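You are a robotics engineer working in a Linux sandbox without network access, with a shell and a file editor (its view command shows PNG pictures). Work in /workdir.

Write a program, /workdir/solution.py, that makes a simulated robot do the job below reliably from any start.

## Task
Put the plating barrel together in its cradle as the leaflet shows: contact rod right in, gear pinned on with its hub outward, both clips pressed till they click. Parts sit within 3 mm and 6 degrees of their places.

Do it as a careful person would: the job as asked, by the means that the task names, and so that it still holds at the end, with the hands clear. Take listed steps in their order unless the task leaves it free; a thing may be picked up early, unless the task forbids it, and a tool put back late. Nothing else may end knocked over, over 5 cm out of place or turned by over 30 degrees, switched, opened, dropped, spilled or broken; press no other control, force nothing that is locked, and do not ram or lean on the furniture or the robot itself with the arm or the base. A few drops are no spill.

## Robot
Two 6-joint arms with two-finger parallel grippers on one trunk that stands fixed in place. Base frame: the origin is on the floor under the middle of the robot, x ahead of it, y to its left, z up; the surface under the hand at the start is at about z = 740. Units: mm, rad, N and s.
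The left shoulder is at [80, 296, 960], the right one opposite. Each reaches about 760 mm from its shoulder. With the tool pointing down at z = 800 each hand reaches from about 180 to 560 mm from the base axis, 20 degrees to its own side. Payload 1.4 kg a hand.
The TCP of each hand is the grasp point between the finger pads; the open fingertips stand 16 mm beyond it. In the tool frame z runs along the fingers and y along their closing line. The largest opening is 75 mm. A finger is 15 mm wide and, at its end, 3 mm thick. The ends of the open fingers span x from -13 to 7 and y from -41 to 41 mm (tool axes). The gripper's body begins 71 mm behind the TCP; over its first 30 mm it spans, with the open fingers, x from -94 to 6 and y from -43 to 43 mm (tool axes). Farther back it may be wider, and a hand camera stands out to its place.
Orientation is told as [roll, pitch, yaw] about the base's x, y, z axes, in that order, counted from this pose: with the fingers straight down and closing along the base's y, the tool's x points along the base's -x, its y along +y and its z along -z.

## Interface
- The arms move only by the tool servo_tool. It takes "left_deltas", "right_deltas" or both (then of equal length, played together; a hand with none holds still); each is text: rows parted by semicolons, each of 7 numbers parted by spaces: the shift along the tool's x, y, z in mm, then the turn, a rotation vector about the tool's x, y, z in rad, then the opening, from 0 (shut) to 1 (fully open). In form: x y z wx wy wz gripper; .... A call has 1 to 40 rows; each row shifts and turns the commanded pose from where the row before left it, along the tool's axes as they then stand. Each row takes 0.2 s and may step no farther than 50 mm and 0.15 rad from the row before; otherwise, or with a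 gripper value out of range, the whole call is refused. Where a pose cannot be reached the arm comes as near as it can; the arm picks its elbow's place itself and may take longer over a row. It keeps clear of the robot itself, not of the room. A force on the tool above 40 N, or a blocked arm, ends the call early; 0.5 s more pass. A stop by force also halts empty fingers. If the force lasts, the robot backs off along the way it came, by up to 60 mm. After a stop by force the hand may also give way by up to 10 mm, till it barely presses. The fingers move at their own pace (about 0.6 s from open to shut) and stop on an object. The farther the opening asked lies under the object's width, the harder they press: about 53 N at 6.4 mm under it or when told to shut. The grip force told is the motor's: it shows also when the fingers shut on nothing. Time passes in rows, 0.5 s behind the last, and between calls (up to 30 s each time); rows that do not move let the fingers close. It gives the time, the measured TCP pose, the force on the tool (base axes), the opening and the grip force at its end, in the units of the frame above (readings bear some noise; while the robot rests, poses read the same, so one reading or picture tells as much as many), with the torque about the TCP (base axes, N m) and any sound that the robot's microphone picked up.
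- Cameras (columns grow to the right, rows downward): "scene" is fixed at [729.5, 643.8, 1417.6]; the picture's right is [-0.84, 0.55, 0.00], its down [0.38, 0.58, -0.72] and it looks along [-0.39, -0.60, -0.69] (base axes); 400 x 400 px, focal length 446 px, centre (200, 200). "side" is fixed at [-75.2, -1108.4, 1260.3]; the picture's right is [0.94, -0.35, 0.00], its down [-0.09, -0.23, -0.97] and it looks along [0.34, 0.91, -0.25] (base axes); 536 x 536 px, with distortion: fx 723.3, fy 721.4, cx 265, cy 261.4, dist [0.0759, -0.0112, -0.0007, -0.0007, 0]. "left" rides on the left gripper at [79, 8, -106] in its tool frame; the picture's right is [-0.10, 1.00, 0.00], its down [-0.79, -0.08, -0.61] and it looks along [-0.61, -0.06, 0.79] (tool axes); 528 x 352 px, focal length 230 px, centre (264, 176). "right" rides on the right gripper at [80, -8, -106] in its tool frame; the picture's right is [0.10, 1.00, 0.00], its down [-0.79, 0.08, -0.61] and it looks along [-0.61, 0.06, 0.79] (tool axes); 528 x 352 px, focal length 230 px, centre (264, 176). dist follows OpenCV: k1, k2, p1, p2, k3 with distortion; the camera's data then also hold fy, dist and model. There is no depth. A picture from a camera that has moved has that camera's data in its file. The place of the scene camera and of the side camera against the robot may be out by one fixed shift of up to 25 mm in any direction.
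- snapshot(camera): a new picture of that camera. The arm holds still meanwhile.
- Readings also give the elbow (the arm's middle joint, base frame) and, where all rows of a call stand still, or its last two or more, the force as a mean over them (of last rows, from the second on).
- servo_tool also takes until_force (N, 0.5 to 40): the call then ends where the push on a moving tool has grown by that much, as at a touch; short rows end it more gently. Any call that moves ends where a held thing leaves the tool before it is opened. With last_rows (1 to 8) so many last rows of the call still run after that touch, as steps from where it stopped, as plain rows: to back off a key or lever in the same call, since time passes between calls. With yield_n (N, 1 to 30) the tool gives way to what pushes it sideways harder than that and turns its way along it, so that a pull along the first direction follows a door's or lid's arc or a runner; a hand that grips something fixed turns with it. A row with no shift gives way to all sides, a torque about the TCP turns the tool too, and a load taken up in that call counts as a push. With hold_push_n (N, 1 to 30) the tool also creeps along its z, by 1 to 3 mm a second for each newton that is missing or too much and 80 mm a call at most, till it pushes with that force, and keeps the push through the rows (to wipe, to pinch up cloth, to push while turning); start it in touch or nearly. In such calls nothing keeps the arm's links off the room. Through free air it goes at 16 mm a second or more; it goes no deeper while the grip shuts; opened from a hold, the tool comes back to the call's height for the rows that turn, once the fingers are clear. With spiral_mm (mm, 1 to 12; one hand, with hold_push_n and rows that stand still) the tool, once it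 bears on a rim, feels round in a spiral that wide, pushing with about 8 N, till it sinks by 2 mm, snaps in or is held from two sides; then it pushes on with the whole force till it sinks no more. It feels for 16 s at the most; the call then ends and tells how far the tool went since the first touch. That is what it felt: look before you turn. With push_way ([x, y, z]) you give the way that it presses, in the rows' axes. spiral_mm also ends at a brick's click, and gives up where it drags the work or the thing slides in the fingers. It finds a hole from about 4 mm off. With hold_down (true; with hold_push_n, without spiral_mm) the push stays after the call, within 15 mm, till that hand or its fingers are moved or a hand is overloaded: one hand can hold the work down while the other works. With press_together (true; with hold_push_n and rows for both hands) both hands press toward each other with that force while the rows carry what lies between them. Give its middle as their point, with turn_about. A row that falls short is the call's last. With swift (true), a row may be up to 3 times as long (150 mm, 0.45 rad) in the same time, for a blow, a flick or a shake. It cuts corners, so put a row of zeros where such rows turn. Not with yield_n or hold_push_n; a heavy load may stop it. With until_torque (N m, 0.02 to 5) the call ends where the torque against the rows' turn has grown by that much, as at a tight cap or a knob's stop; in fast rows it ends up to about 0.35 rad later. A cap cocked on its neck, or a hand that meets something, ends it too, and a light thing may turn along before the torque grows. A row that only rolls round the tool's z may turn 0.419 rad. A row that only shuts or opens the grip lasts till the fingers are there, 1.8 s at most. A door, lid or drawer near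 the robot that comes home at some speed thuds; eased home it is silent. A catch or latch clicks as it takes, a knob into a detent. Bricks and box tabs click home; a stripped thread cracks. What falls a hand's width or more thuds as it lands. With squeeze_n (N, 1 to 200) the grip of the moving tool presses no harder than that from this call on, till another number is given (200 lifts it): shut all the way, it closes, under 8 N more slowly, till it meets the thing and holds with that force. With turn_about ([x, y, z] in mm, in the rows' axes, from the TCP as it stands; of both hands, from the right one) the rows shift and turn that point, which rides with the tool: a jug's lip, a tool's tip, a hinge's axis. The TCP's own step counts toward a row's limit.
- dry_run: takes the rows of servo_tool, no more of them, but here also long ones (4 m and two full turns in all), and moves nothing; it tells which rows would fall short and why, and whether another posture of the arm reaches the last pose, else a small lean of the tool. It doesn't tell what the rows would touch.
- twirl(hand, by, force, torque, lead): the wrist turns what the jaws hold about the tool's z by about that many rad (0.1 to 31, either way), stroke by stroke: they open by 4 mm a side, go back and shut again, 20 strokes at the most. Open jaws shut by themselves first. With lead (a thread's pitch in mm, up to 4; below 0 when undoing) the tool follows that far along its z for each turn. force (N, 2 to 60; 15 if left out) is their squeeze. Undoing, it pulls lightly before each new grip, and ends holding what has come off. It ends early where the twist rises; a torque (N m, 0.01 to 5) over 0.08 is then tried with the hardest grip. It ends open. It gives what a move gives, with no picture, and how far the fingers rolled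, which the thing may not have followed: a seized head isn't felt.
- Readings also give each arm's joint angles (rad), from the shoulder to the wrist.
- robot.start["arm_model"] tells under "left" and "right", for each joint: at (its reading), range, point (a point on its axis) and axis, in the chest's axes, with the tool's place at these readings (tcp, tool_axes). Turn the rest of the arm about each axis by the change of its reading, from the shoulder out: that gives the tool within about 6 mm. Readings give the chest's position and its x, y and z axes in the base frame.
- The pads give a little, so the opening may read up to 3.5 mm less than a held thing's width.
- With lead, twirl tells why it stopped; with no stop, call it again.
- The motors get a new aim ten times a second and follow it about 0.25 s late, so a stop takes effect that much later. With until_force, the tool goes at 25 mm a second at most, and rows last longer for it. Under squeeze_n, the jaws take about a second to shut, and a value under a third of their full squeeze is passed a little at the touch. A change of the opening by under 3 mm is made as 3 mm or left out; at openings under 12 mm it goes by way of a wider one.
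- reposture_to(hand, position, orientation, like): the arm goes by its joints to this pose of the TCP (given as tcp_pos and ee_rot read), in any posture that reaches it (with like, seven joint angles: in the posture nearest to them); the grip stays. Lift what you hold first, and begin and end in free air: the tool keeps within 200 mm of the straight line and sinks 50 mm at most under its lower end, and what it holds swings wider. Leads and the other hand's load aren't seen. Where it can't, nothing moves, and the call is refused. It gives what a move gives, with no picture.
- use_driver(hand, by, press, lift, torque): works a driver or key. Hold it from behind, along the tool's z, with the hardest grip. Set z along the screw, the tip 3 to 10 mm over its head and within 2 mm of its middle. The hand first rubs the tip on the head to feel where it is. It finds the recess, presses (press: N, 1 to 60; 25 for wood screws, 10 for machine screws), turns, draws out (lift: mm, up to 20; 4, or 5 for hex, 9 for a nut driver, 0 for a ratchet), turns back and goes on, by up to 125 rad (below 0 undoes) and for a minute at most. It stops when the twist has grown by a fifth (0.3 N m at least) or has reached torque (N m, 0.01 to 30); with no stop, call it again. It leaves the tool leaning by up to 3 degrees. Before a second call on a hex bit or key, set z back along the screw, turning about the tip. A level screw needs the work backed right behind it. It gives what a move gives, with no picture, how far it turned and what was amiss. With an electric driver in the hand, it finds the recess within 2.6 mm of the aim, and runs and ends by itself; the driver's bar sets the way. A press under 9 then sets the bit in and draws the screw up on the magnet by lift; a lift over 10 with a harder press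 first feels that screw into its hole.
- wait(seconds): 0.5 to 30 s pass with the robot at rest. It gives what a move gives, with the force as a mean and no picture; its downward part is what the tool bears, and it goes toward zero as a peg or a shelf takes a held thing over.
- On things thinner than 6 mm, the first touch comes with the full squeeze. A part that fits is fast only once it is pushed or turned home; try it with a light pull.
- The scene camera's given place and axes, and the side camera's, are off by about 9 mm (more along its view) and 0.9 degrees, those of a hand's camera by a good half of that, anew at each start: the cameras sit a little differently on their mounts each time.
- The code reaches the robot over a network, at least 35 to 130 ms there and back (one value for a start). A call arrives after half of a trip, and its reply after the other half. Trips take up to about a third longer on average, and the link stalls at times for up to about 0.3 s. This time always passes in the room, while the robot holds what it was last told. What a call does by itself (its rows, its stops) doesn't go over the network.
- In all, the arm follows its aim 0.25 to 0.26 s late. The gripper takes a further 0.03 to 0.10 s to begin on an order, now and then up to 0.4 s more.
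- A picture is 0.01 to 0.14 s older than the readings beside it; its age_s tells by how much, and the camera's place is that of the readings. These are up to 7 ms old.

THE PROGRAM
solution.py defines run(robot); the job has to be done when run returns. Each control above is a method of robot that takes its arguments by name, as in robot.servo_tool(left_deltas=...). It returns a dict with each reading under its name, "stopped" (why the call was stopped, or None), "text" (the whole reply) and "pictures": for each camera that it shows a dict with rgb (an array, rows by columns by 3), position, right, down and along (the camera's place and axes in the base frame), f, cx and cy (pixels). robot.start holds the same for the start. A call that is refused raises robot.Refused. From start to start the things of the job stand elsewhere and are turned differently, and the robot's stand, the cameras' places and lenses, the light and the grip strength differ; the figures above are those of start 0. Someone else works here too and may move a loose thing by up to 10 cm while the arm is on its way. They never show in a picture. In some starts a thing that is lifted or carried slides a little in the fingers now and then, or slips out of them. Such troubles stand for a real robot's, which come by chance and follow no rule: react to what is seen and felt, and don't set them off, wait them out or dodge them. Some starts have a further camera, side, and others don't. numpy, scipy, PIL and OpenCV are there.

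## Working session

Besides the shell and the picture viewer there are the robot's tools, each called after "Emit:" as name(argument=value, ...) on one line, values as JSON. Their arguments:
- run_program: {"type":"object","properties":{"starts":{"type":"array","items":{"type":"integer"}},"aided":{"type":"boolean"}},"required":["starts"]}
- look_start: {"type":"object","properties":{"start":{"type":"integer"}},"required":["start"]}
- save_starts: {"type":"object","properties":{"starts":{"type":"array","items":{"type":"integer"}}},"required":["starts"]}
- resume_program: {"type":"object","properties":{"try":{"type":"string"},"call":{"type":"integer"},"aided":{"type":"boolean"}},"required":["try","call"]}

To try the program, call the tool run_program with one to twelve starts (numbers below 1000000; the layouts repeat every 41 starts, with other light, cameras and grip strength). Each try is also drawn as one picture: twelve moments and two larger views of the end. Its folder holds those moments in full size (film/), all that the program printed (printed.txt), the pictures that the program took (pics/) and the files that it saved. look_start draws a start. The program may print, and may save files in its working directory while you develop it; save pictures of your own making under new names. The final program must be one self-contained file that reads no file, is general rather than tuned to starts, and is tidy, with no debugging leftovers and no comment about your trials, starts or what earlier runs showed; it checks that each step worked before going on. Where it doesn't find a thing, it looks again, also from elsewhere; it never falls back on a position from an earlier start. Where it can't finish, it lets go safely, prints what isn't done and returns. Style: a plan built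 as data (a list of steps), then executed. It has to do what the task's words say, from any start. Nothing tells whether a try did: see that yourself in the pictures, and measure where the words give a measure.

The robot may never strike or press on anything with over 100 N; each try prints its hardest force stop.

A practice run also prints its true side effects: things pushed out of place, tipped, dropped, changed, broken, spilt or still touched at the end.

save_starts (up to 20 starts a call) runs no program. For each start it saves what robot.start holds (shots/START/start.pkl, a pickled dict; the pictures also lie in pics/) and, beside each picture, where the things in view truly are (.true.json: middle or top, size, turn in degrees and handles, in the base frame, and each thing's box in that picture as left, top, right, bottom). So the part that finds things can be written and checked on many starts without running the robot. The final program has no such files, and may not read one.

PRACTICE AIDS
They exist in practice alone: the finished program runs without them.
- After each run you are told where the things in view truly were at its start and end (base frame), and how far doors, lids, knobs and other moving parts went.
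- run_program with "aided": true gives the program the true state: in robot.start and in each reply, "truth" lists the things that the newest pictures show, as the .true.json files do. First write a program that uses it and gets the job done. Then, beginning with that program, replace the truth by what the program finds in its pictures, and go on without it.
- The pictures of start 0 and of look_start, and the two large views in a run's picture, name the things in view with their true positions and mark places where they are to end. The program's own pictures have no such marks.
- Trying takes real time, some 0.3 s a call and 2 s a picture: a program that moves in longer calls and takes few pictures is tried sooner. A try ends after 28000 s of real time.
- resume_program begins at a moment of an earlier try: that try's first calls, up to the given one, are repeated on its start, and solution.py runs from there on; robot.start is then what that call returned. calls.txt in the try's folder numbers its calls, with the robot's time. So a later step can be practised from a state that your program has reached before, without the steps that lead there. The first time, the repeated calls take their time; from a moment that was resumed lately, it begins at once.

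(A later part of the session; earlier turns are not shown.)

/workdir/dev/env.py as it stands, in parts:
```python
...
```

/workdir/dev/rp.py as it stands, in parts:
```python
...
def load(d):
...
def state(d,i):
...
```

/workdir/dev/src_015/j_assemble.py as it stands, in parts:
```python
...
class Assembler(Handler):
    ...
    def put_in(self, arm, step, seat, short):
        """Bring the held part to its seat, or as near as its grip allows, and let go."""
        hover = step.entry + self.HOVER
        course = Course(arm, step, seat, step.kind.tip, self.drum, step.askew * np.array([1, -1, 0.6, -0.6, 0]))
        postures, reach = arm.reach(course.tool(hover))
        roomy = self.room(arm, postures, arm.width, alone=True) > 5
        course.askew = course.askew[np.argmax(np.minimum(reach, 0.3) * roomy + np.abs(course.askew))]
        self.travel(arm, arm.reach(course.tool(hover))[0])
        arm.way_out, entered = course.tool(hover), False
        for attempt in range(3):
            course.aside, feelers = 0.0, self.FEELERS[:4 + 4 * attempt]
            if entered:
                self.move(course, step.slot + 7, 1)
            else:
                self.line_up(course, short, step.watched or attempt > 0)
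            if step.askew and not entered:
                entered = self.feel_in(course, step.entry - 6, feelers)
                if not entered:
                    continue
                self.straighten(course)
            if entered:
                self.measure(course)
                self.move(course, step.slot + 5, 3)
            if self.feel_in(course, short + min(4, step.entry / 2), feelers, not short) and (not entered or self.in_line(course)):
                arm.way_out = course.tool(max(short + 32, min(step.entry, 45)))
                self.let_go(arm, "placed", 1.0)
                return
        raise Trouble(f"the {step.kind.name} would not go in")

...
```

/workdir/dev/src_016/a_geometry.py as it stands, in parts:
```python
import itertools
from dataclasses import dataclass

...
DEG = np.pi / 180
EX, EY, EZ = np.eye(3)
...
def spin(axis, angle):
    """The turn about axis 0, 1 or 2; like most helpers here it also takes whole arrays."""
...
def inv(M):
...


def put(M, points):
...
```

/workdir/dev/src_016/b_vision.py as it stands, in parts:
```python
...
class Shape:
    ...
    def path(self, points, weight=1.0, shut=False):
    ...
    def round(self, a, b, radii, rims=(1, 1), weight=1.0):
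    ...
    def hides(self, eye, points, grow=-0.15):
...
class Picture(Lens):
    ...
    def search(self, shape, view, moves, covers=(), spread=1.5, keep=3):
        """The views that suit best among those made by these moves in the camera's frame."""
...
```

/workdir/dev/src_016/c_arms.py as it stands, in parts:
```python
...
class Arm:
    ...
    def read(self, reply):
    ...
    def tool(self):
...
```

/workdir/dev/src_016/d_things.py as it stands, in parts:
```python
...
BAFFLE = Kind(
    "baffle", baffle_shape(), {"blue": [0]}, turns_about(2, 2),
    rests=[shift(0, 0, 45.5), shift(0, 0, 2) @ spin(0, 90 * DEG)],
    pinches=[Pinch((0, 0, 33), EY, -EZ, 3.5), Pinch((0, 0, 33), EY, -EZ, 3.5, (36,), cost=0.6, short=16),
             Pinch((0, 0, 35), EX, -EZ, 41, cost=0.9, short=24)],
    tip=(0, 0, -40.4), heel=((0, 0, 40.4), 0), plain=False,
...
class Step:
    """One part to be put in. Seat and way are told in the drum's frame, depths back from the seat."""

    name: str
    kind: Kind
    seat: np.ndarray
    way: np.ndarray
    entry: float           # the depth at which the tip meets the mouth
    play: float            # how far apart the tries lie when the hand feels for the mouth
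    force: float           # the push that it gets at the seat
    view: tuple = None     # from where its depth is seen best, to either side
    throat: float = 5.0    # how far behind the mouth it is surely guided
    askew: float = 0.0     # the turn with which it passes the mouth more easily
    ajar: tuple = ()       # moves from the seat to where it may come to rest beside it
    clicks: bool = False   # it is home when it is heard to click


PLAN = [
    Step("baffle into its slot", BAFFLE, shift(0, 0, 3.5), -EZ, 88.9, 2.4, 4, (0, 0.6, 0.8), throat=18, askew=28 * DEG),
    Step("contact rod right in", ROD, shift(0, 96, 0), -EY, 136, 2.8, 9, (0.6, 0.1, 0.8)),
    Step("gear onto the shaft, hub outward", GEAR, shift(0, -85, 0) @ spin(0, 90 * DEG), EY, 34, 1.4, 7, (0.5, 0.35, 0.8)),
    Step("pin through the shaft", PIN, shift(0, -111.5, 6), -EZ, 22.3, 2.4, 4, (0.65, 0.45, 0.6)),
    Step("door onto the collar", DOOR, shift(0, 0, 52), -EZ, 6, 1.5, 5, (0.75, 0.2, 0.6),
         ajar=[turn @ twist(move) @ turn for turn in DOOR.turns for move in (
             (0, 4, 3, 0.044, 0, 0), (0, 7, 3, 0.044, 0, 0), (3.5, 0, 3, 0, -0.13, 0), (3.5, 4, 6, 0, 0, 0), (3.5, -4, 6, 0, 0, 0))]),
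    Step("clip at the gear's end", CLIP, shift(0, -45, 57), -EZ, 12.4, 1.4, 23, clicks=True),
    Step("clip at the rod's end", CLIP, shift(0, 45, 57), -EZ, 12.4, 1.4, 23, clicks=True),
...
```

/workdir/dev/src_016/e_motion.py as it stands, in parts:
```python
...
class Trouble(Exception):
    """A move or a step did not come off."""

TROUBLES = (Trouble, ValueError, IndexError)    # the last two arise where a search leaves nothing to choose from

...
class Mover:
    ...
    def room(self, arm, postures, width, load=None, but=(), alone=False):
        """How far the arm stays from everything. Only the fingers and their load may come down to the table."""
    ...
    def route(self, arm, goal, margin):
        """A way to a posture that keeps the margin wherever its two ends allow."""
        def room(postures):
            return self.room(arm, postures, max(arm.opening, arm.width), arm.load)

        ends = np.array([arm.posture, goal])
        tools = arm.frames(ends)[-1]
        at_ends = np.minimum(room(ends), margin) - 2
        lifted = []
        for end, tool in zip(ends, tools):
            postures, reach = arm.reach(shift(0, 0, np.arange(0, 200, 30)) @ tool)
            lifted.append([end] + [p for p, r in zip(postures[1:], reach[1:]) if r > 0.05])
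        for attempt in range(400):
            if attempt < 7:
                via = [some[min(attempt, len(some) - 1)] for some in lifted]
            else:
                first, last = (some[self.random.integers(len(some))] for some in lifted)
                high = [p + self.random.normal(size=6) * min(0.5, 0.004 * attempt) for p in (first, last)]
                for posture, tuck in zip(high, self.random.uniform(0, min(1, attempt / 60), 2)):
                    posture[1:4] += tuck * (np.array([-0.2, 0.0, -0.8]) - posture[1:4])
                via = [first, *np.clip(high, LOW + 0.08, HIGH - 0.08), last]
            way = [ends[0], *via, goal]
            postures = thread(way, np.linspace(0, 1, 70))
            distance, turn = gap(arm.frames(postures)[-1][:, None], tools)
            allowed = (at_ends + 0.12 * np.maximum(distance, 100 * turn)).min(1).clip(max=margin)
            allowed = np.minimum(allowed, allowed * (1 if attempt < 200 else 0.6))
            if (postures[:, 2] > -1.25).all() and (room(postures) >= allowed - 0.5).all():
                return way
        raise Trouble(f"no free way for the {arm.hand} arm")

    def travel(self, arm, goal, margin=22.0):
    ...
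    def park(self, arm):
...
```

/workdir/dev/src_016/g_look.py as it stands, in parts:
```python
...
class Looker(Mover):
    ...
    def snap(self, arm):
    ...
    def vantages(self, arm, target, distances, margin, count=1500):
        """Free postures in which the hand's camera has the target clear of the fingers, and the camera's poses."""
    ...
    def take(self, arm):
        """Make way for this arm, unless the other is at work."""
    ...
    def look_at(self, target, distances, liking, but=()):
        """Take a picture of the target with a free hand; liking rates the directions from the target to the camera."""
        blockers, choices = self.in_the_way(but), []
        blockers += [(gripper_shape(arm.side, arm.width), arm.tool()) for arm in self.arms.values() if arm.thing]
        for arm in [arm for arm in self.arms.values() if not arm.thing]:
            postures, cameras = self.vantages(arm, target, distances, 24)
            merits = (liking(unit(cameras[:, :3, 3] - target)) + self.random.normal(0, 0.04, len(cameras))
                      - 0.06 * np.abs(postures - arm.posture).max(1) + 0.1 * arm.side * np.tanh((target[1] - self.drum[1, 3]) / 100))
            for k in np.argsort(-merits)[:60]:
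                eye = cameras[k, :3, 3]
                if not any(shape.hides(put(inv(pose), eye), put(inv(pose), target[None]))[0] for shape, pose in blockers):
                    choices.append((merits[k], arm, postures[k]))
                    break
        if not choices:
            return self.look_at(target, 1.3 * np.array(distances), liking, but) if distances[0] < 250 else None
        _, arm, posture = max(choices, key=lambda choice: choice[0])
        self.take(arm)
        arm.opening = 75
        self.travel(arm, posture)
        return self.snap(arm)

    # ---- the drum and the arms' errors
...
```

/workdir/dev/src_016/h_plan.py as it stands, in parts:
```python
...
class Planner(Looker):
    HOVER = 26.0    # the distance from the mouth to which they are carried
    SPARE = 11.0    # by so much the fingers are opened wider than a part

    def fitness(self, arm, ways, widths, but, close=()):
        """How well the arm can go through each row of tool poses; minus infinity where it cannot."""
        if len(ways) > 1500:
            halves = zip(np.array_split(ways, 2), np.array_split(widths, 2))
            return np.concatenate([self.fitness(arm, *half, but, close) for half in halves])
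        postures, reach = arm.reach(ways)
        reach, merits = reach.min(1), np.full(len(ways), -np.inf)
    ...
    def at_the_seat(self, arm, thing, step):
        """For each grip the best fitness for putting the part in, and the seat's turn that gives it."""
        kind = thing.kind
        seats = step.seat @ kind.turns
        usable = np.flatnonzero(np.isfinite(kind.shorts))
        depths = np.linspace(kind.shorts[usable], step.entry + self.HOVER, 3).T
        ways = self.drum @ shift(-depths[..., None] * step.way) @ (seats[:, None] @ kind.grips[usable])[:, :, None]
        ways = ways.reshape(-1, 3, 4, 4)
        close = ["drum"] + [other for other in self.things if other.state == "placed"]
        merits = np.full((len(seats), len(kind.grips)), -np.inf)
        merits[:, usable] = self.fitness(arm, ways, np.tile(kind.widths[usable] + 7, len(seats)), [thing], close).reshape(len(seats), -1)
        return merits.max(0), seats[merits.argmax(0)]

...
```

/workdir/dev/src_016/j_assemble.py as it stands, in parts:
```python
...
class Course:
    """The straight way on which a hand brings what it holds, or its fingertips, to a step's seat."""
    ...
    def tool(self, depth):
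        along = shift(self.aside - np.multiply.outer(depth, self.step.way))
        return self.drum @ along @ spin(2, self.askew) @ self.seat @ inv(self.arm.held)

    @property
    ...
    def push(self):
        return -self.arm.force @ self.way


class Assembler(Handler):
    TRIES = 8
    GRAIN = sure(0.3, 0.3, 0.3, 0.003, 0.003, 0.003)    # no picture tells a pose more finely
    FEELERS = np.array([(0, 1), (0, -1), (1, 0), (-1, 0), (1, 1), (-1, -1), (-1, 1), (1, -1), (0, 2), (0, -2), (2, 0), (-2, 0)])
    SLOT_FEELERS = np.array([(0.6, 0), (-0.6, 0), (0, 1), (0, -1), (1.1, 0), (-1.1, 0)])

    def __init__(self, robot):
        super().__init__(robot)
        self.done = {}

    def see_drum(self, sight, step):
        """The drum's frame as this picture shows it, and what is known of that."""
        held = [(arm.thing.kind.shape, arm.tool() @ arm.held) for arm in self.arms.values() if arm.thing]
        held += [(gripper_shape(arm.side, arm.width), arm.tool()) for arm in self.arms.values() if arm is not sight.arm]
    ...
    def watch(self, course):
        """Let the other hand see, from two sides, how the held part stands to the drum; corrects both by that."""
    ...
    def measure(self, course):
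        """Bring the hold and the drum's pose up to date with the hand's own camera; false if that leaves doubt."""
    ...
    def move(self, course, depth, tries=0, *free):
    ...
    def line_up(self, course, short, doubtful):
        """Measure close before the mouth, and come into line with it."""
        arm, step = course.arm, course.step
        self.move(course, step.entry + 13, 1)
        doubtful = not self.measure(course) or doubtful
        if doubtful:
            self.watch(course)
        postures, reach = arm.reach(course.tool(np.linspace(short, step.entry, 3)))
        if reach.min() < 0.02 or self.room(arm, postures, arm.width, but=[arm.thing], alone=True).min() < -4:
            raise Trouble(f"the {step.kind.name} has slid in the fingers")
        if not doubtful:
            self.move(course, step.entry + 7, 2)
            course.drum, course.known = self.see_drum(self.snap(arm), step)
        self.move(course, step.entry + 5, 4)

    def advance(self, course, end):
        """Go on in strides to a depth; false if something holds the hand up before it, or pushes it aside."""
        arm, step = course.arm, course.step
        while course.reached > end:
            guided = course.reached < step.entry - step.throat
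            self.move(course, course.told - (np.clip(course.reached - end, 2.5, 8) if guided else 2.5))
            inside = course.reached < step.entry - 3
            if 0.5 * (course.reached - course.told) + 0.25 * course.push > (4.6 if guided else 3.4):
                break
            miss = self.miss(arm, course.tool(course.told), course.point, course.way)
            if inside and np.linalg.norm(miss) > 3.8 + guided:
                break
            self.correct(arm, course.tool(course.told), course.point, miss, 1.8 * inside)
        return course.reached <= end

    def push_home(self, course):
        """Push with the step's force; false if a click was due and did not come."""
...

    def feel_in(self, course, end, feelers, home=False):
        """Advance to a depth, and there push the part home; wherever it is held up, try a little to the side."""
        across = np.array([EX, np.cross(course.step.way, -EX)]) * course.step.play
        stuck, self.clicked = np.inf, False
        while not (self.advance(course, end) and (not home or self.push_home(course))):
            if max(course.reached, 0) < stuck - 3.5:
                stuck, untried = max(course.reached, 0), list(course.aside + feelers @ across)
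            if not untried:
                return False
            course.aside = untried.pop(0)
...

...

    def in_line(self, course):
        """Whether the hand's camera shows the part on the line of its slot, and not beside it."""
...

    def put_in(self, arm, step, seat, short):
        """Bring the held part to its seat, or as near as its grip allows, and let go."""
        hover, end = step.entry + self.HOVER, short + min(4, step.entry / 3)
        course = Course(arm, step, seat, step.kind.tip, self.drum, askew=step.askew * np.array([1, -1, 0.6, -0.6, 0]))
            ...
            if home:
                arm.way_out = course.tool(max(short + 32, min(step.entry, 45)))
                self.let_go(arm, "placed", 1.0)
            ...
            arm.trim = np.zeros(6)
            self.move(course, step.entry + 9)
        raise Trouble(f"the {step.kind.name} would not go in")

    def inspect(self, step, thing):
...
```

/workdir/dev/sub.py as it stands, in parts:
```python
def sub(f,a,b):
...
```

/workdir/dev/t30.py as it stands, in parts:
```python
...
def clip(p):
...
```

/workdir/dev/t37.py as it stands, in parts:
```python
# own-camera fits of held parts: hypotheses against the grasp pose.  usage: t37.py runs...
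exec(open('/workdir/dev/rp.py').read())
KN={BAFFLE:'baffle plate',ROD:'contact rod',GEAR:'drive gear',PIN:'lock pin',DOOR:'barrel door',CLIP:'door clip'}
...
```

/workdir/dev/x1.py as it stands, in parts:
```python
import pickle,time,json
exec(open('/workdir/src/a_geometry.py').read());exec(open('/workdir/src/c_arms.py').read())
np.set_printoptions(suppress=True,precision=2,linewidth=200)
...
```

```bash
cd /workdir && sed -n '/STEP 2/,/STEP 3/p' runs/016_start6/trace.txt | cut -c1-230 | head -14; echo; sed -n '/STEP 0/,/grip 0/p' runs/016_start1/trace.txt | cut -c1-200; echo; sed -n '/STEP 3/,/STEP 4/p' runs/016_start10/trace.txt | cut -c1-230
```

```text
181  346s STEP 2 gear onto the shaft, hub outward
184  358s locate gear 0.76 [-158 -196 -59] [-2.9  0.9 -0. ]
184  358s choose right direct merit 1.4 width 26 lean -30 spot cpu 37
186  365s  pregrasp q 0.76 [0.0 -0.1 -0.0][-0.1 0.1 0.1] [-2.9  0.9 -0. ]
193  373s  lower 0.7 miss [0.4 0.1 -0.7] F [-1 -3 1]
194  374s  grip 0 -> 0.0
195  376s  grip 37 -> 37.1
195  376s TROUBLE Trouble('the fingers missed the gear')
199  384s locate gear 0.80 [-138 -251 -59] [-2.   0.9  0. ]
199  384s choose right direct merit 1.4 width 26 lean -36 spot cpu 41
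201  393s  pregrasp q 0.83 [-1.1 -0.6 -0.0][-0.0 0.2 -0.1] [-3.   0.2 -0. ]
208  400s  lower -0.1 miss [0.5 -0.1 0.1] F [-2 -0 2]
209  402s  grip 0 -> 24.7
214  418s   move 47:47.3[-1.0 -1.6]F2 x2 aside [0.0 0.0 0.0] trim [2.2 1.2 2.1]

 38  123s STEP 0 baffle into its slot
 41  133s locate baffle 0.77 [-120 129 -22] [-5.4 -6.1  0.5]
 41  133s choose left direct merit 2.2 width 4 lean 24 spot cpu 28
 43  140s  pregrasp q 0.53 [1.7 0.3 -0.0][-0.8 0.0 -2.2] [-3.7 -5.7  0.5]
 50  148s  lower 0.3 miss [0.4 0.1 -0.3] F [-1 -0 2]
 51  149s  grip 0 -> 3.0

257  487s STEP 3 pin through the shaft
259  493s locate pin 0.49 [94 -103 -62] [ 0.3 -3.5  0.4]
259  493s choose right detour merit -1.0 width 42 lean 48 spot cpu 49
262  507s  pregrasp q 0.39 [0.2 1.5 0.7][-0.2 0.0 -0.0] [-0.6 -4.9  0.2]
269  515s  lower -1.3 miss [-0.2 -0.0 1.3] F [-8 -3 1]
270  516s  grip 0 -> 21.1
273  524s  held 0.00 tip [0.0 0.0 0.0] turn [0.0 0.0 0.0] w 21.1 DOUBT
283  535s  lower 1.7 miss [-3.1 -0.3 -1.7] F [-2 0 6]
285  537s  grip 41 -> 41.0
288  546s locate pin 0.47 [-119 -281 -62] [ 1.3 -3.5  0.4]
288  546s choose left direct merit 1.1 width 13 lean 48 spot cpu 52
291  561s  pregrasp q 0.37 [0.0 0.9 -0.6][0.8 -0.1 -0.0] [ 0.5 -4.2  0.4]
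297  568s  lower -0.6 miss [0.6 -0.7 0.6] F [-5 4 2]
298  570s  grip 0 -> 11.3
302  582s   move 35:35.0[0.3 -2.3]F1 x2 aside [0.0 0.0 0.0] trim [1.0 0.8 1.9]
303  582s  held 0.33 tip [0.5 -0.2 0.2] turn [-0.0 -0.2 -0.1] w 11.3 
303  582s  drum 0.54/292  mouth [0.8 -0.3 -0.4] [0.0 -0.0 0.1]
303  582s  measured True ERR [0.0 0.1 -1.0]
306  586s   move 29:28.8[0.3 -0.1]F0 x3 aside [0.0 0.0 0.0] trim [0.8 1.5 0.6]
307  586s  drum 0.60/293  mouth [0.4 -0.3 -0.7] [0.0 -0.1 0.1]
312  591s   move 27:25.8[0.3 -0.2]F-2 x5 aside [0.0 0.0 0.0] trim [1.0 0.9 5.8]
319  598s  advance False 25:24.8[-0.2 -0.1]F-1 22:23.4[0.2 0.6]F-1 20:22.7[0.1 -0.1]F-1 17:23.9[2.0 -2.0]F0 15:20.5[-0.0 0.1]F0 12:18.4[-0.2 0.2]F1 10:17.5[-0.6 0.0]F2
320  600s   move 23:23.2[0.6 -0.1]F-2 x1 aside [0.0 2.4 0.0] trim [-0.3 2.0 5.9]
324  604s  advance False 20:22.9[0.4 -0.3]F-1 18:22.1[0.2 0.2]F-0 15:21.5[-0.0 0.1]F1 13:20.3[0.4 -0.3]F1
326  607s   move 23:27.3[-0.3 1.1]F-1 x2 aside [0.0 -2.4 0.0] trim [-1.6 2.2 6.0]
328  609s  advance False 20:26.5[-0.6 1.9]F-0 18:25.4[-1.2 0.7]F0
330  611s   move 23:30.4[0.8 -1.6]F-1 x2 aside [2.4 0.0 0.0] trim [-0.6 0.9 6.0]
331  612s  advance False 20:28.4[0.0 -0.5]F0
333  614s   move 23:28.1[0.4 -0.6]F0 x2 aside [-2.4 0.0 0.0] trim [0.1 -0.4 6.0]
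334  615s  advance False 20:29.2[1.2 -2.2]F1
335  616s   move 31:32.2[2.7 -2.3]F0 x1 aside [-2.4 0.0 0.0] trim [0.0 0.0 0.0]
337  619s   move 35:31.8[-1.8 1.7]F-1 x2 aside [0.0 0.0 0.0] trim [-1.4 1.6 -1.7]
338  619s  held 0.42 tip [0.0 -0.1 -0.2] turn [-0.0 -0.1 -0.0] w 11.2 
338  619s  drum 0.51/288  mouth [1.4 0.8 0.8] [-0.1 -0.0 0.2]
338  619s  measured True ERR [0.2 -0.0 -1.3]
340  625s  drum 0.48/60  mouth [-0.3 -0.2 -2.3] [0.2 -0.1 0.1]
342  633s  drum 0.53/82  mouth [0.6 0.3 0.5] [0.1 -0.3 0.1]
343  641s  watch 0.44/19[-0.1 -1.0 0.2] 0.67/13[0.2 -0.9 0.4] tip [0.0 -0.1 0.3] turn [-0.1 -0.1 0.0] ERR [0.2 -0.1 -2.0]
345  643s   move 27:27.7[0.1 -0.2]F1 x2 aside [0.0 0.0 0.0] trim [0.1 0.6 -1.1]
354  652s  advance True 25:25.4[0.3 0.6]F0 22:25.1[0.2 0.1]F1 20:22.8[0.2 -0.1]F3 17:18.8[-0.7 0.4]F0 15:17.3[-0.6 0.4]F3 12:14.4[-0.7 0.4]F2 4:6.6[-0.7 0.4]F2 2:4.8[-0.8 0.3]F2 -1:1.7[-0.5 0.8]F3
356  654s  push True -4:-2.0[-0.3 0.6]F2 -8:-3.5[0.3 0.3]F5
358  657s  grip 18 -> 18.2
363  675s  drum 0.62/155  mouth [0.4 0.3 -1.8] [0.0 0.2 0.9]
363  675s inspect True q 0.51 [0.2 -0.2 0.1] [0.2 0.2 0.0] [([2.0, -111.0, 5.0], 142.0, 0)]
363  675s STEP 4 door onto the collar
```

```bash
cd /workdir && export OMP_NUM_THREADS=1 && cat > dev/t41.py <<'E'
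import sys,glob,re,numpy as np
rows=[]
for run in sorted(glob.glob('runs/01[56]_start*')):
    step=None;trim=0
    for l in open(run+'/trace.txt'):
        if 'STEP' in l: step=int(l.split()[3])
        m=re.search(r'trim \[(\S+) (\S+) (\S+)\]',l)
        if m: t=[float(x) for x in m.groups()];trim={1:t[1],2:-t[1]}.get(step,t[2])
        if ' advance ' in l:
            ok=l.split()[3]=='True';R=[(float(a),float(b),float(f)) for a,b,f in re.findall(r'(-?\d+):(-?[\d.]+)\[[^\]]*\]F(-?\d+)',l)]
            for k,(a,b,f) in enumerate(R):
                prog=R[k-1][1]-b if k else np.nan
                rows.append((step,ok,k==len(R)-1,b-a,b-a-trim,f,prog,b))
R=np.array(rows,float)
for name,sel in (('vertical',np.isin(R[:,0],(0,3,4,5,6))),('level',np.isin(R[:,0],(1,2)))):
    A=R[sel&(R[:,1]==1)&(R[:,6]>1.5)&(R[:,7]>4)]
    print(name,'free strides',len(A))
    for i,n in ((3,'lag'),(4,'raw'),(5,'F')): print('  ',n,np.percentile(A[:,i],[1,10,50,90,97,99,100]).round(1))
    print('   corr lag/F',np.corrcoef(A[:,3],A[:,5])[0,1].round(2),'raw/F',np.corrcoef(A[:,4],A[:,5])[0,1].round(2))
    B=R[sel&(R[:,1]==0)&(R[:,2]==1)]
    print(' stops',len(B),'with F<3:',(B[:,5]<3).sum())
    for b in B[B[:,5]<5][:40]: print('    step %d lag %.1f raw %.1f F %.0f prog %.1f at %.1f'%(b[0],*b[3:]))
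E
python dev/t41.py
```

```text
vertical free strides 434
   lag [-8.3 -2.1  1.   3.5  4.6  5.2  6.1]
   raw [-4.5 -2.3  1.2  3.9  5.9  7.7 10. ]
   F [-1.   0.   1.   2.   3.   6.7  8. ]
   corr lag/F -0.1 raw/F 0.29
 stops 233 with F<3: 18
    step 0 lag 4.5 raw 2.7 F 4 prog 0.7 at 80.5
    step 0 lag 6.6 raw 4.8 F 2 prog 1.8 at 72.6
    step 0 lag 7.3 raw 5.5 F 1 prog nan at 83.3
    step 3 lag 7.4 raw 2.5 F 4 prog 0.3 at 24.4
    step 3 lag 8.3 raw 3.3 F 1 prog -1.0 at 32.3
    step 3 lag 8.6 raw 3.4 F 2 prog 0.7 at 32.6
    step 0 lag 6.4 raw 5.5 F 4 prog 0.6 at 75.4
    step 0 lag 5.7 raw 6.0 F 3 prog 0.6 at 73.7
    step 0 lag 5.5 raw 6.5 F 3 prog 0.8 at 82.5
    step 0 lag 5.7 raw 6.7 F 3 prog 1.1 at 79.7
    step 0 lag 5.7 raw 8.2 F 4 prog 0.4 at 77.7
    step 4 lag 6.4 raw 1.6 F 4 prog 1.9 at 4.4
    step 5 lag 4.6 raw 1.8 F 4 prog 1.0 at 12.6
    step 3 lag 7.5 raw 1.7 F 2 prog 0.9 at 17.5
    step 3 lag 7.3 raw 1.4 F 1 prog 1.2 at 20.3
    step 3 lag 7.4 raw 1.4 F 0 prog 1.1 at 25.4
    step 3 lag 8.4 raw 2.4 F 0 prog nan at 28.4
    step 3 lag 9.2 raw 3.2 F 1 prog nan at 29.2
    step 6 lag 5.9 raw 1.9 F 2 prog 2.0 at 6.9
    step 6 lag 6.6 raw 2.6 F 1 prog 1.8 at 11.6
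    step 6 lag 6.0 raw 2.0 F 2 prog 1.3 at 11.0
    step 0 lag -6.8 raw 2.2 F 3 prog nan at 83.2
    step 4 lag 4.9 raw 2.4 F 4 prog 1.2 at 5.9
    step 5 lag 6.0 raw 5.4 F 2 prog nan at 21.0
    step 5 lag 6.4 raw 5.8 F 2 prog 0.0 at 12.4
    step 5 lag 5.9 raw 9.5 F 1 prog nan at 7.9
    step 5 lag 6.3 raw 8.7 F 3 prog 1.2 at 6.3
    step 5 lag 6.9 raw 6.5 F 1 prog 0.6 at 6.9
    step 5 lag 6.7 raw 2.8 F 4 prog 1.8 at 11.7
    step 6 lag 6.2 raw 3.4 F 2 prog nan at 9.2
    step 6 lag 6.6 raw 3.3 F 2 prog nan at 9.6
level free strides 250
   lag [-1.9 -0.5  0.8  2.7  3.4  4.3  5. ]
   raw [-3.  -1.1  0.9  3.1  4.5  5.2  5.4]
   F [-0.5  0.   1.   3.   4.   4.   5. ]
   corr lag/F 0.1 raw/F 0.18
 stops 7 with F<3: 0
```

```bash
cd /workdir && export OMP_NUM_THREADS=1 && python dev/ov.py 016_start5 343 360 380 434 w260 c2
```

```text
(no output)
```

View /workdir/v/m.png

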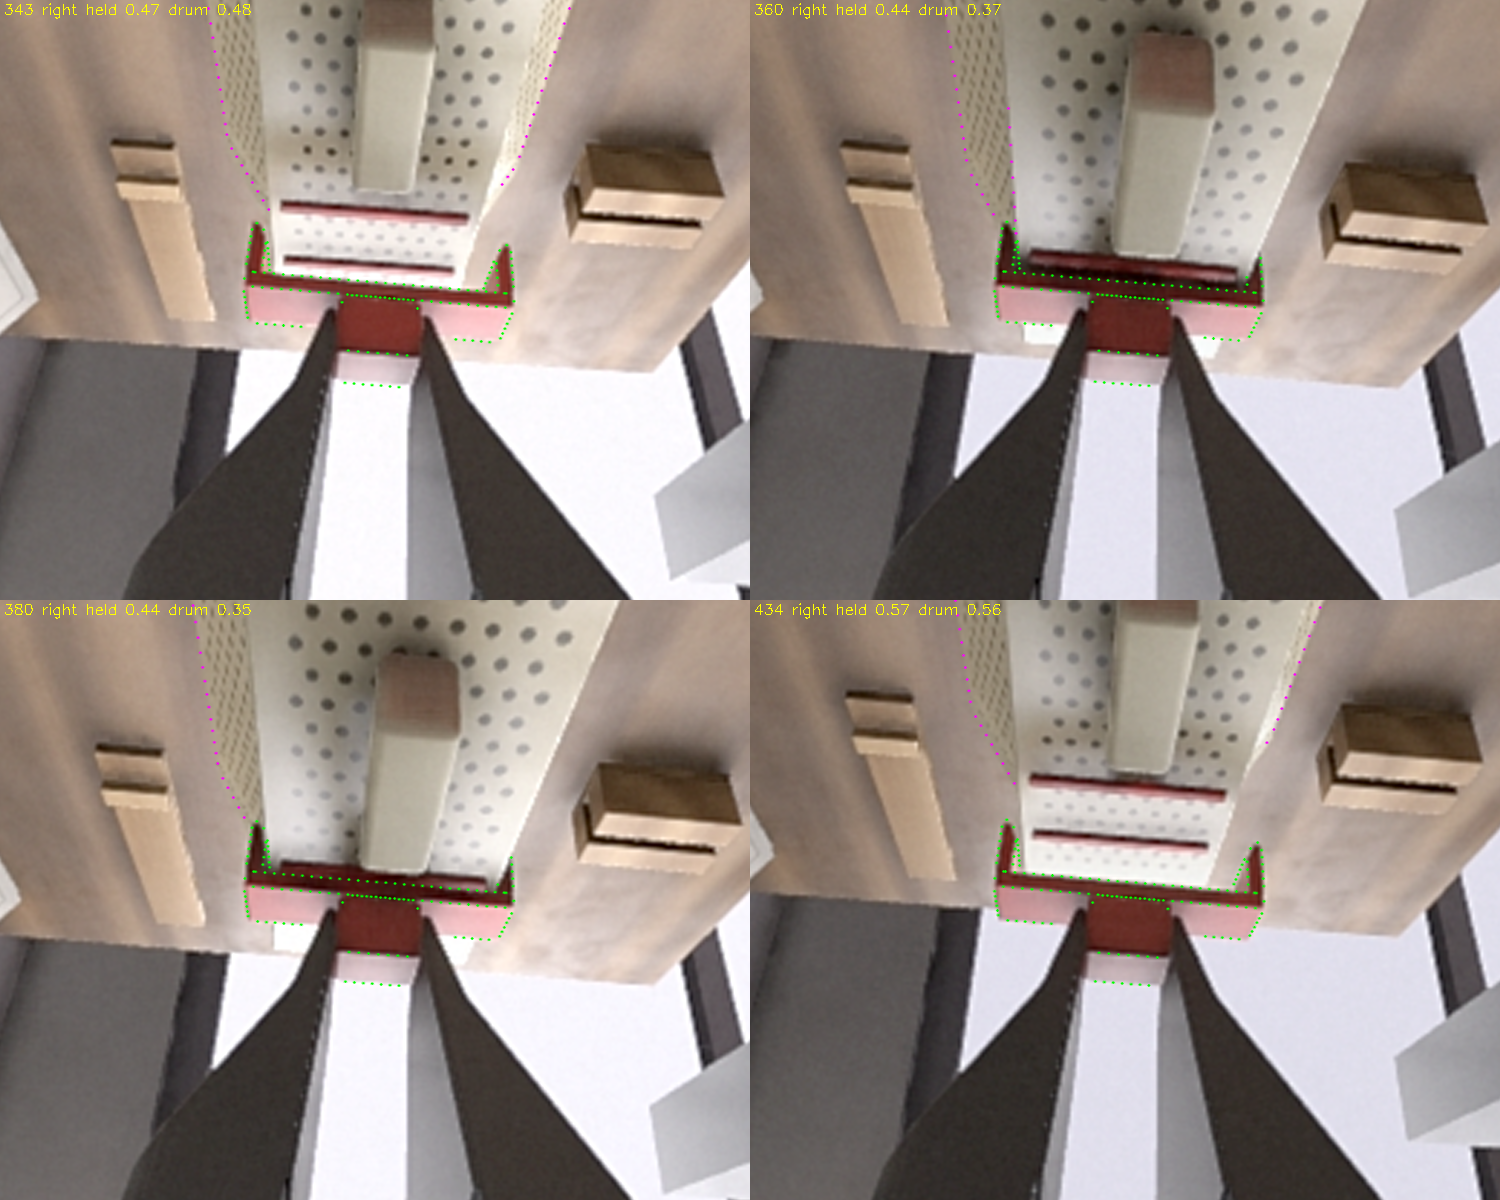

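```bash
cd /workdir && export OMP_NUM_THREADS=1 && sed -n '/STEP 0/,/put away/p' runs/016_start1/trace.txt | cut -c1-200 | tail -8; cat > dev/t42.py <<'E'
exec(open('/workdir/dev/rp.py').read())
A,g=state('016_start1',58);arm=A.arms['right'];print(g.arm.hand,g.n if hasattr(g,'n') else '')
L=load('016_start1');n=[x for x in L['notes'] if x.get('tag')=='snap' and x['hand']=='left' and x['pic']<58][-1]
o=A.arms['left'];o.held=n['held'];o.thing=[t for t in A.things if t.state=='held'][0]
print('posture',arm.posture,'room',A.room(arm,arm.posture[None],75),'left',o.posture, 'park room',A.room(arm,arm.park[None],75))
t=time.time()
for k in range(3):
    try: print(len(A.route(arm,arm.park,22)))
    except Trouble as e: print(e)
print(time.time()-t)
tg=put(o.tool()@o.held,BAFFLE.tip);P,C=A.vantages(arm,tg,(170,270),24);print(len(P));bad=0
for p in P[:40]:
    try: A.route(arm,p,22)
    except Trouble as e: bad+=1;print(p,A.room(arm,p[None],75))
print(bad,time.time()-t)
E
python dev/t42.py
```

```text
 50  148s  lower 0.3 miss [0.4 0.1 -0.3] F [-1 -0 2]
 51  149s  grip 0 -> 3.0
 55  157s   move 102:101.7[-1.0 -0.8]F1 x2 aside [0.0 0.0 0.0] trim [2.0 1.0 1.5]
 56  157s  drum 0.66/188  mouth [0.5 0.4 0.7] [0.1 -0.2 0.0]
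 56  157s  measured False ERR [1.9 0.1 -0.4]
 58  165s  drum 0.57/205  mouth [-1.5 0.2 0.5] [0.0 -0.2 0.3]
 58  165s TROUBLE Trouble('no free way for the right arm')
 60  178s put away
right 
posture [ 0.42  0.65 -0.37 -0.64  0.68  1.41] room [37.82] left [-0.47  0.65 -0.5  -0.44  0.29  1.03] park room [60.]
4
4
4
0.14002490043640137
8
0 6.518398284912109
```

```bash
cd /workdir && export OMP_NUM_THREADS=1 && cat dev/sub.py && python - <<'E'
import sys;sys.path.insert(0,'dev')
from sub import sub
# --- look_at tries further vantages when there is no way
sub('src/e_motion.py','''TROUBLES = (Trouble''','''class NoWay(Trouble):
    """A move was not begun."""


TROUBLES = (Trouble''')
sub('src/e_motion.py','raise Trouble(f"no free way','raise NoWay(f"no free way')
sub('src/g_look.py','''            for k in np.argsort(-merits)[:60]:
                eye = cameras[k, :3, 3]
                if not any(shape.hides(put(inv(pose), eye), put(inv(pose), target[None]))[0] for shape, pose in blockers):
                    choices.append((merits[k], arm, postures[k]))
                    break
        if not choices:
            return self.look_at(target, 1.3 * np.array(distances), liking, but) if distances[0] < 250 else None
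        _, arm, posture = max(choices, key=lambda choice: choice[0])
        self.take(arm)
        arm.opening = 75
        self.travel(arm, posture)
        return self.snap(arm)
''','''            choices += [(merits[k], arm, postures[k], cameras[k, :3, 3]) for k in np.argsort(-merits)[:60]]
        unblocked = ((arm, posture) for _, arm, posture, eye in sorted(choices, key=lambda choice: -choice[0])
                     if not any(shape.hides(put(inv(pose), eye), put(inv(pose), target[None]))[0] for shape, pose in blockers))
        for arm, posture in itertools.islice(unblocked, 3):
            self.take(arm)
            arm.opening = 75
            with suppress(NoWay):
                self.travel(arm, posture)
                return self.snap(arm)
        return self.look_at(target, 1.3 * np.array(distances), liking, but) if distances[0] < 250 else None
''')
sub('src/a_geometry.py','from dataclasses','from contextlib import suppress\nfrom dataclasses')
# --- fingers keep off the ribs
sub('src/h_plan.py','depths = np.linspace(kind.shorts[usable], step','depths = np.linspace(kind.shorts[usable] - self.OVERRUN * step.clicks, step')
sub('src/h_plan.py','''    SPARE = 11.0 ''','''    OVERRUN = 4.0   # the room that fingers need beyond the seat, lest they bear the push for a click themselves
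    SPARE = 11.0 ''')
sub('src/h_plan.py','the distance from the mouth to which they are carried','the distance from the mouth to which parts are carried')
# --- plan data
sub('src/d_things.py','''    play: float            # how far apart the tries lie when the hand feels for the mouth
''','''    plays: tuple           # how far apart the tries lie, along x and across it, in feeling for the mouth and behind it
''')
sub('src/d_things.py','''    askew: float = 0.0     # the turn with which it passes the mouth more easily
''','''    askew: float = 0.0     # the turn with which it passes the mouth more easily; it is straight again 7.4 mm behind it
''')
sub('src/d_things.py','-EZ, 88.9, 2.4, 4, (0, 0.6, 0.8), throat=18, askew=28 * DEG)','-EZ, 88.9, ((2, 0), (1.4, 2.4)), 4, (0, 0.6, 0.8),\n         throat=18, askew=24 * DEG)')
sub('src/d_things.py','-EY, 136, 2.8, 9,','-EY, 136, ((2.8, 2.8),) * 2, 9,')
sub('src/d_things.py','EY, 34, 1.4, 7, (0.5','EY, 34, ((1.4, 1.4),) * 2, 7,\n         (0.5')
sub('src/d_things.py','-EZ, 22.3, 2.4, 4,','-EZ, 22.3, ((2.4, 2.4),) * 2, 4,')
sub('src/d_things.py','-EZ, 6, 1.5, 5,','-EZ, 6, ((1.5, 1.5),) * 2, 5,')
s=open('src/d_things.py').read().replace('-EZ, 12.4, 1.4, 23,','-EZ, 12.4, ((1.6, 0), (0, 1.4)), 23,');open('src/d_things.py','w').write(s)
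# --- course
J='src/j_assemble.py'
sub(J,'''    askew: float = 0.0
    aside''','''    watched: bool = False     # whether the other hand has seen it
    askew: float = 0.0        # its turn at the mouth
    turn: float = 0.0         # and now
    aside''')
sub(J,'''spin(2, self.askew) @ self.seat @ inv(self.arm.held)
''','''spin(2, self.turn) @ self.seat @ inv(self.arm.held)

    def wind(self, depth):
        """Set the turn for this depth, so that a plate screws itself into line as it sinks."""
        self.turn = self.askew * np.clip(1 + (depth - self.step.entry) / 7.4, 0, 1.7)
''')
sub(J,'''        return -self.arm.force @ self.way
''','''        return -self.arm.force @ self.way

    @property
    def strain(self):
        """The push, and how far the hand trails its command, in one figure."""
        return self.push + 0.5 * (self.reached - self.told + self.arm.trim[:3] @ self.way)
''')
sub(J,'''    FEELERS = np.array([(0, 1), (0, -1), (1, 0), (-1, 0), (1, 1), (-1, -1), (-1, 1), (1, -1), (0, 2), (0, -2), (2, 0), (-2, 0)])
    SLOT_FEELERS = np.array([(0.6, 0), (-0.6, 0), (0, 1), (0, -1), (1.1, 0), (-1.1, 0)])
''','''    FEELERS = ((1, 0), (-1, 0), (0, 1), (0, -1), (2, 0), (-2, 0), (0, 2), (0, -2), (1, 1), (-1, -1), (-1, 1), (1, -1))
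''')
sub(J,'''        doubtful = not self.measure(course) or doubtful
        if doubtful:
            self.watch(course)
        postures, reach = arm.reach(course.tool(np.linspace(short, step.entry, 3)))
''','''        course.watched = not self.measure(course) or doubtful
        if course.watched:
            self.watch(course)
        postures, reach = arm.reach(replace(course, turn=0.0).tool(np.linspace(short, step.entry, 3)))
''')
sub('src/a_geometry.py','from dataclasses import dataclass','from dataclasses import dataclass, replace')
sub(J,'''        if not doubtful:
            self.move(course, step.entry + 7, 2)
''','''        if not course.watched:
            self.move(course, step.entry + 7, 2, course.way, 2)
''')
sub(J,'self.move(course, step.entry + 5, 4)','self.move(course, step.entry + 5.5, 4, course.way, 2)')
sub(J,'''            self.move(course, course.told - (np.clip''','''            course.wind(course.reached - 2.5)
            self.move(course, course.told - (np.clip''')
sub(J,'if 0.5 * (course.reached - course.told) + 0.25 * course.push > (4.6 if guided else 3.4):','if course.strain > (10.5 if guided else 7):')
sub(J,'''            self.measure(course)
            self.move(course, 4, 4)
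''','''            if not course.watched:
                self.measure(course)
            self.move(course, 4, 4, course.way, 2)
''')
s=open(J).read();a=s.index('    def feel_in(');b=s.index('    def in_line(')
s=s[:a]+'''    def feel_in(self, course, short, tries):
        """Advance to the seat and push the part home, or stop short of it; wherever it is held up, try to the side."""
        step, stuck, self.clicked = course.step, np.inf, False
        while not (self.advance(course, short + min(4, step.entry / 3)) and (short or self.push_home(course))):
            if max(course.reached, 0) < stuck - 3.5:
                stuck = max(course.reached, 0)
                x, y = step.plays[int(stuck < step.entry - 4.5)]
                feelers = dict.fromkeys((i * x, j * y) for i, j in self.FEELERS)
                untried = [course.aside + a * EX + b * np.cross(EX, step.way) for a, b in feelers if a or b][:tries]
            if not untried:
                return False
            course.aside = untried.pop(0)
            course.wind(stuck + 5.5)
            self.move(course, stuck + 5.5, 1, course.way)
        return True

'''+s[b:]
a=s.index('        hover, end = step.entry');b=s.index('                arm.way_out = course.tool(max(short')
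s=s[:a]+'''        hover = step.entry + self.HOVER
        course = Course(arm, step, seat, step.kind.tip, self.drum, askew=step.askew * np.array([1, -1, 0.6, -0.6, 0]))
        course.wind(hover)
        postures, reach = arm.reach(course.tool(hover))
        roomy = self.room(arm, postures, arm.width, alone=True) > 5
        course.askew = course.askew[np.argmax(np.minimum(reach, 0.3) * roomy + 0.8 * np.abs(course.askew) * (reach > 0.06))]
        course.wind(hover)
        self.travel(arm, arm.reach(course.tool(hover))[0])
        for attempt in range(3):
            course.aside, arm.way_out = np.zeros(3), course.tool(hover)
            self.line_up(course, short, attempt > 0)
            arm.way_out = replace(course, turn=0.0).tool(hover)
            if self.feel_in(course, short, 6 + 3 * attempt) and (not step.askew or self.in_line(course)):
'''+s[b:]
s=s.replace('''            self.move(course, step.entry + 9)
''','''            self.move(course, step.entry + 9)
            course.wind(hover)
''')
open(J,'w').write(s)
E
sed -n '/def line_up/,/def inspect/p' src/j_assemble.py
```

```text
def sub(f,a,b):
    s=open('/workdir/'+f).read();assert s.count(a)>=1,(f,a);open('/workdir/'+f,'w').write(s.replace(a,b))
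    def line_up(self, course, short, doubtful):
        """Measure close before the mouth, and come into line with it."""
        arm, step = course.arm, course.step
        self.move(course, step.entry + 13, 1)
        course.watched = not self.measure(course) or doubtful
        if course.watched:
            self.watch(course)
        postures, reach = arm.reach(replace(course, turn=0.0).tool(np.linspace(short, step.entry, 3)))
        if reach.min() < 0.02 or self.room(arm, postures, arm.width, but=[arm.thing], alone=True).min() < -4:
            raise Trouble(f"the {step.kind.name} has slid in the fingers")
        if not course.watched:
            self.move(course, step.entry + 7, 2, course.way, 2)
            course.drum, course.known = self.see_drum(self.snap(arm), step)
        self.move(course, step.entry + 5.5, 4, course.way, 2)

    def advance(self, course, end):
        """Go on in strides to a depth; false if something holds the hand up before it, or pushes it aside."""
        arm, step = course.arm, course.step
        while course.reached > end:
            guided = course.reached < step.entry - step.throat
            course.wind(course.reached - 2.5)
            self.move(course, course.told - (np.clip(course.reached - end, 2.5, 8) if guided else 2.5))
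            inside = course.reached < step.entry - 3
            if course.strain > (10.5 if guided else 7):
                break
            miss = self.miss(arm, course.tool(course.told), course.point, course.way)
            if inside and np.linalg.norm(miss) > 3.8 + guided:
                break
            self.correct(arm, course.tool(course.told), course.point, miss, 1.8 * inside)
        return course.reached <= end

    def push_home(self, course):
        """Push with the step's force; false if a click was due and did not come."""
        step = course.step
        if step.clicks:
            if not course.watched:
                self.measure(course)
            self.move(course, 4, 4, course.way, 2)
            self.advance(course, 2)
        while course.push < step.force and course.reached - course.told < 5 + 0.65 * step.force:
            if step.clicks and self.clicked or course.told < -12 - step.force:
                break
            self.move(course, course.told - 3.5)
        return self.clicked or not step.clicks

    def feel_in(self, course, short, tries):
        """Advance to the seat and push the part home, or stop short of it; wherever it is held up, try to the side."""
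        step, stuck, self.clicked = course.step, np.inf, False
        while not (self.advance(course, short + min(4, step.entry / 3)) and (short or self.push_home(course))):
            if max(course.reached, 0) < stuck - 3.5:
                stuck = max(course.reached, 0)
                x, y = step.plays[int(stuck < step.entry - 4.5)]
                feelers = dict.fromkeys((i * x, j * y) for i, j in self.FEELERS)
                untried = [course.aside + a * EX + b * np.cross(EX, step.way) for a, b in feelers if a or b][:tries]
            if not untried:
                return False
            course.aside = untried.pop(0)
            course.wind(stuck + 5.5)
            self.move(course, stuck + 5.5, 1, course.way)
        return True

    def in_line(self, course):
        """Whether the hand's camera shows the part on the line of its slot, and not beside it."""
        part = inv(self.see_drum(self.snap(course.arm), course.step)[0]) @ course.arm.tool() @ course.arm.held
        return abs(put(part, course.step.kind.heel[0])[1] - course.seat[1, 3]) < 3.2

    def put_in(self, arm, step, seat, short):
        """Bring the held part to its seat, or as near as its grip allows, and let go."""
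        hover = step.entry + self.HOVER
        course = Course(arm, step, seat, step.kind.tip, self.drum, askew=step.askew * np.array([1, -1, 0.6, -0.6, 0]))
        course.wind(hover)
        postures, reach = arm.reach(course.tool(hover))
        roomy = self.room(arm, postures, arm.width, alone=True) > 5
        course.askew = course.askew[np.argmax(np.minimum(reach, 0.3) * roomy + 0.8 * np.abs(course.askew) * (reach > 0.06))]
        course.wind(hover)
        self.travel(arm, arm.reach(course.tool(hover))[0])
        for attempt in range(3):
            course.aside, arm.way_out = np.zeros(3), course.tool(hover)
            self.line_up(course, short, attempt > 0)
            arm.way_out = replace(course, turn=0.0).tool(hover)
            if self.feel_in(course, short, 6 + 3 * attempt) and (not step.askew or self.in_line(course)):
                arm.way_out = course.tool(max(short + 32, min(step.entry, 45)))
                self.let_go(arm, "placed", 1.0)
                return
            arm.trim = np.zeros(6)
            self.move(course, step.entry + 9)
            course.wind(hover)
        raise Trouble(f"the {step.kind.name} would not go in")

    def inspect(self, step, thing):
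```

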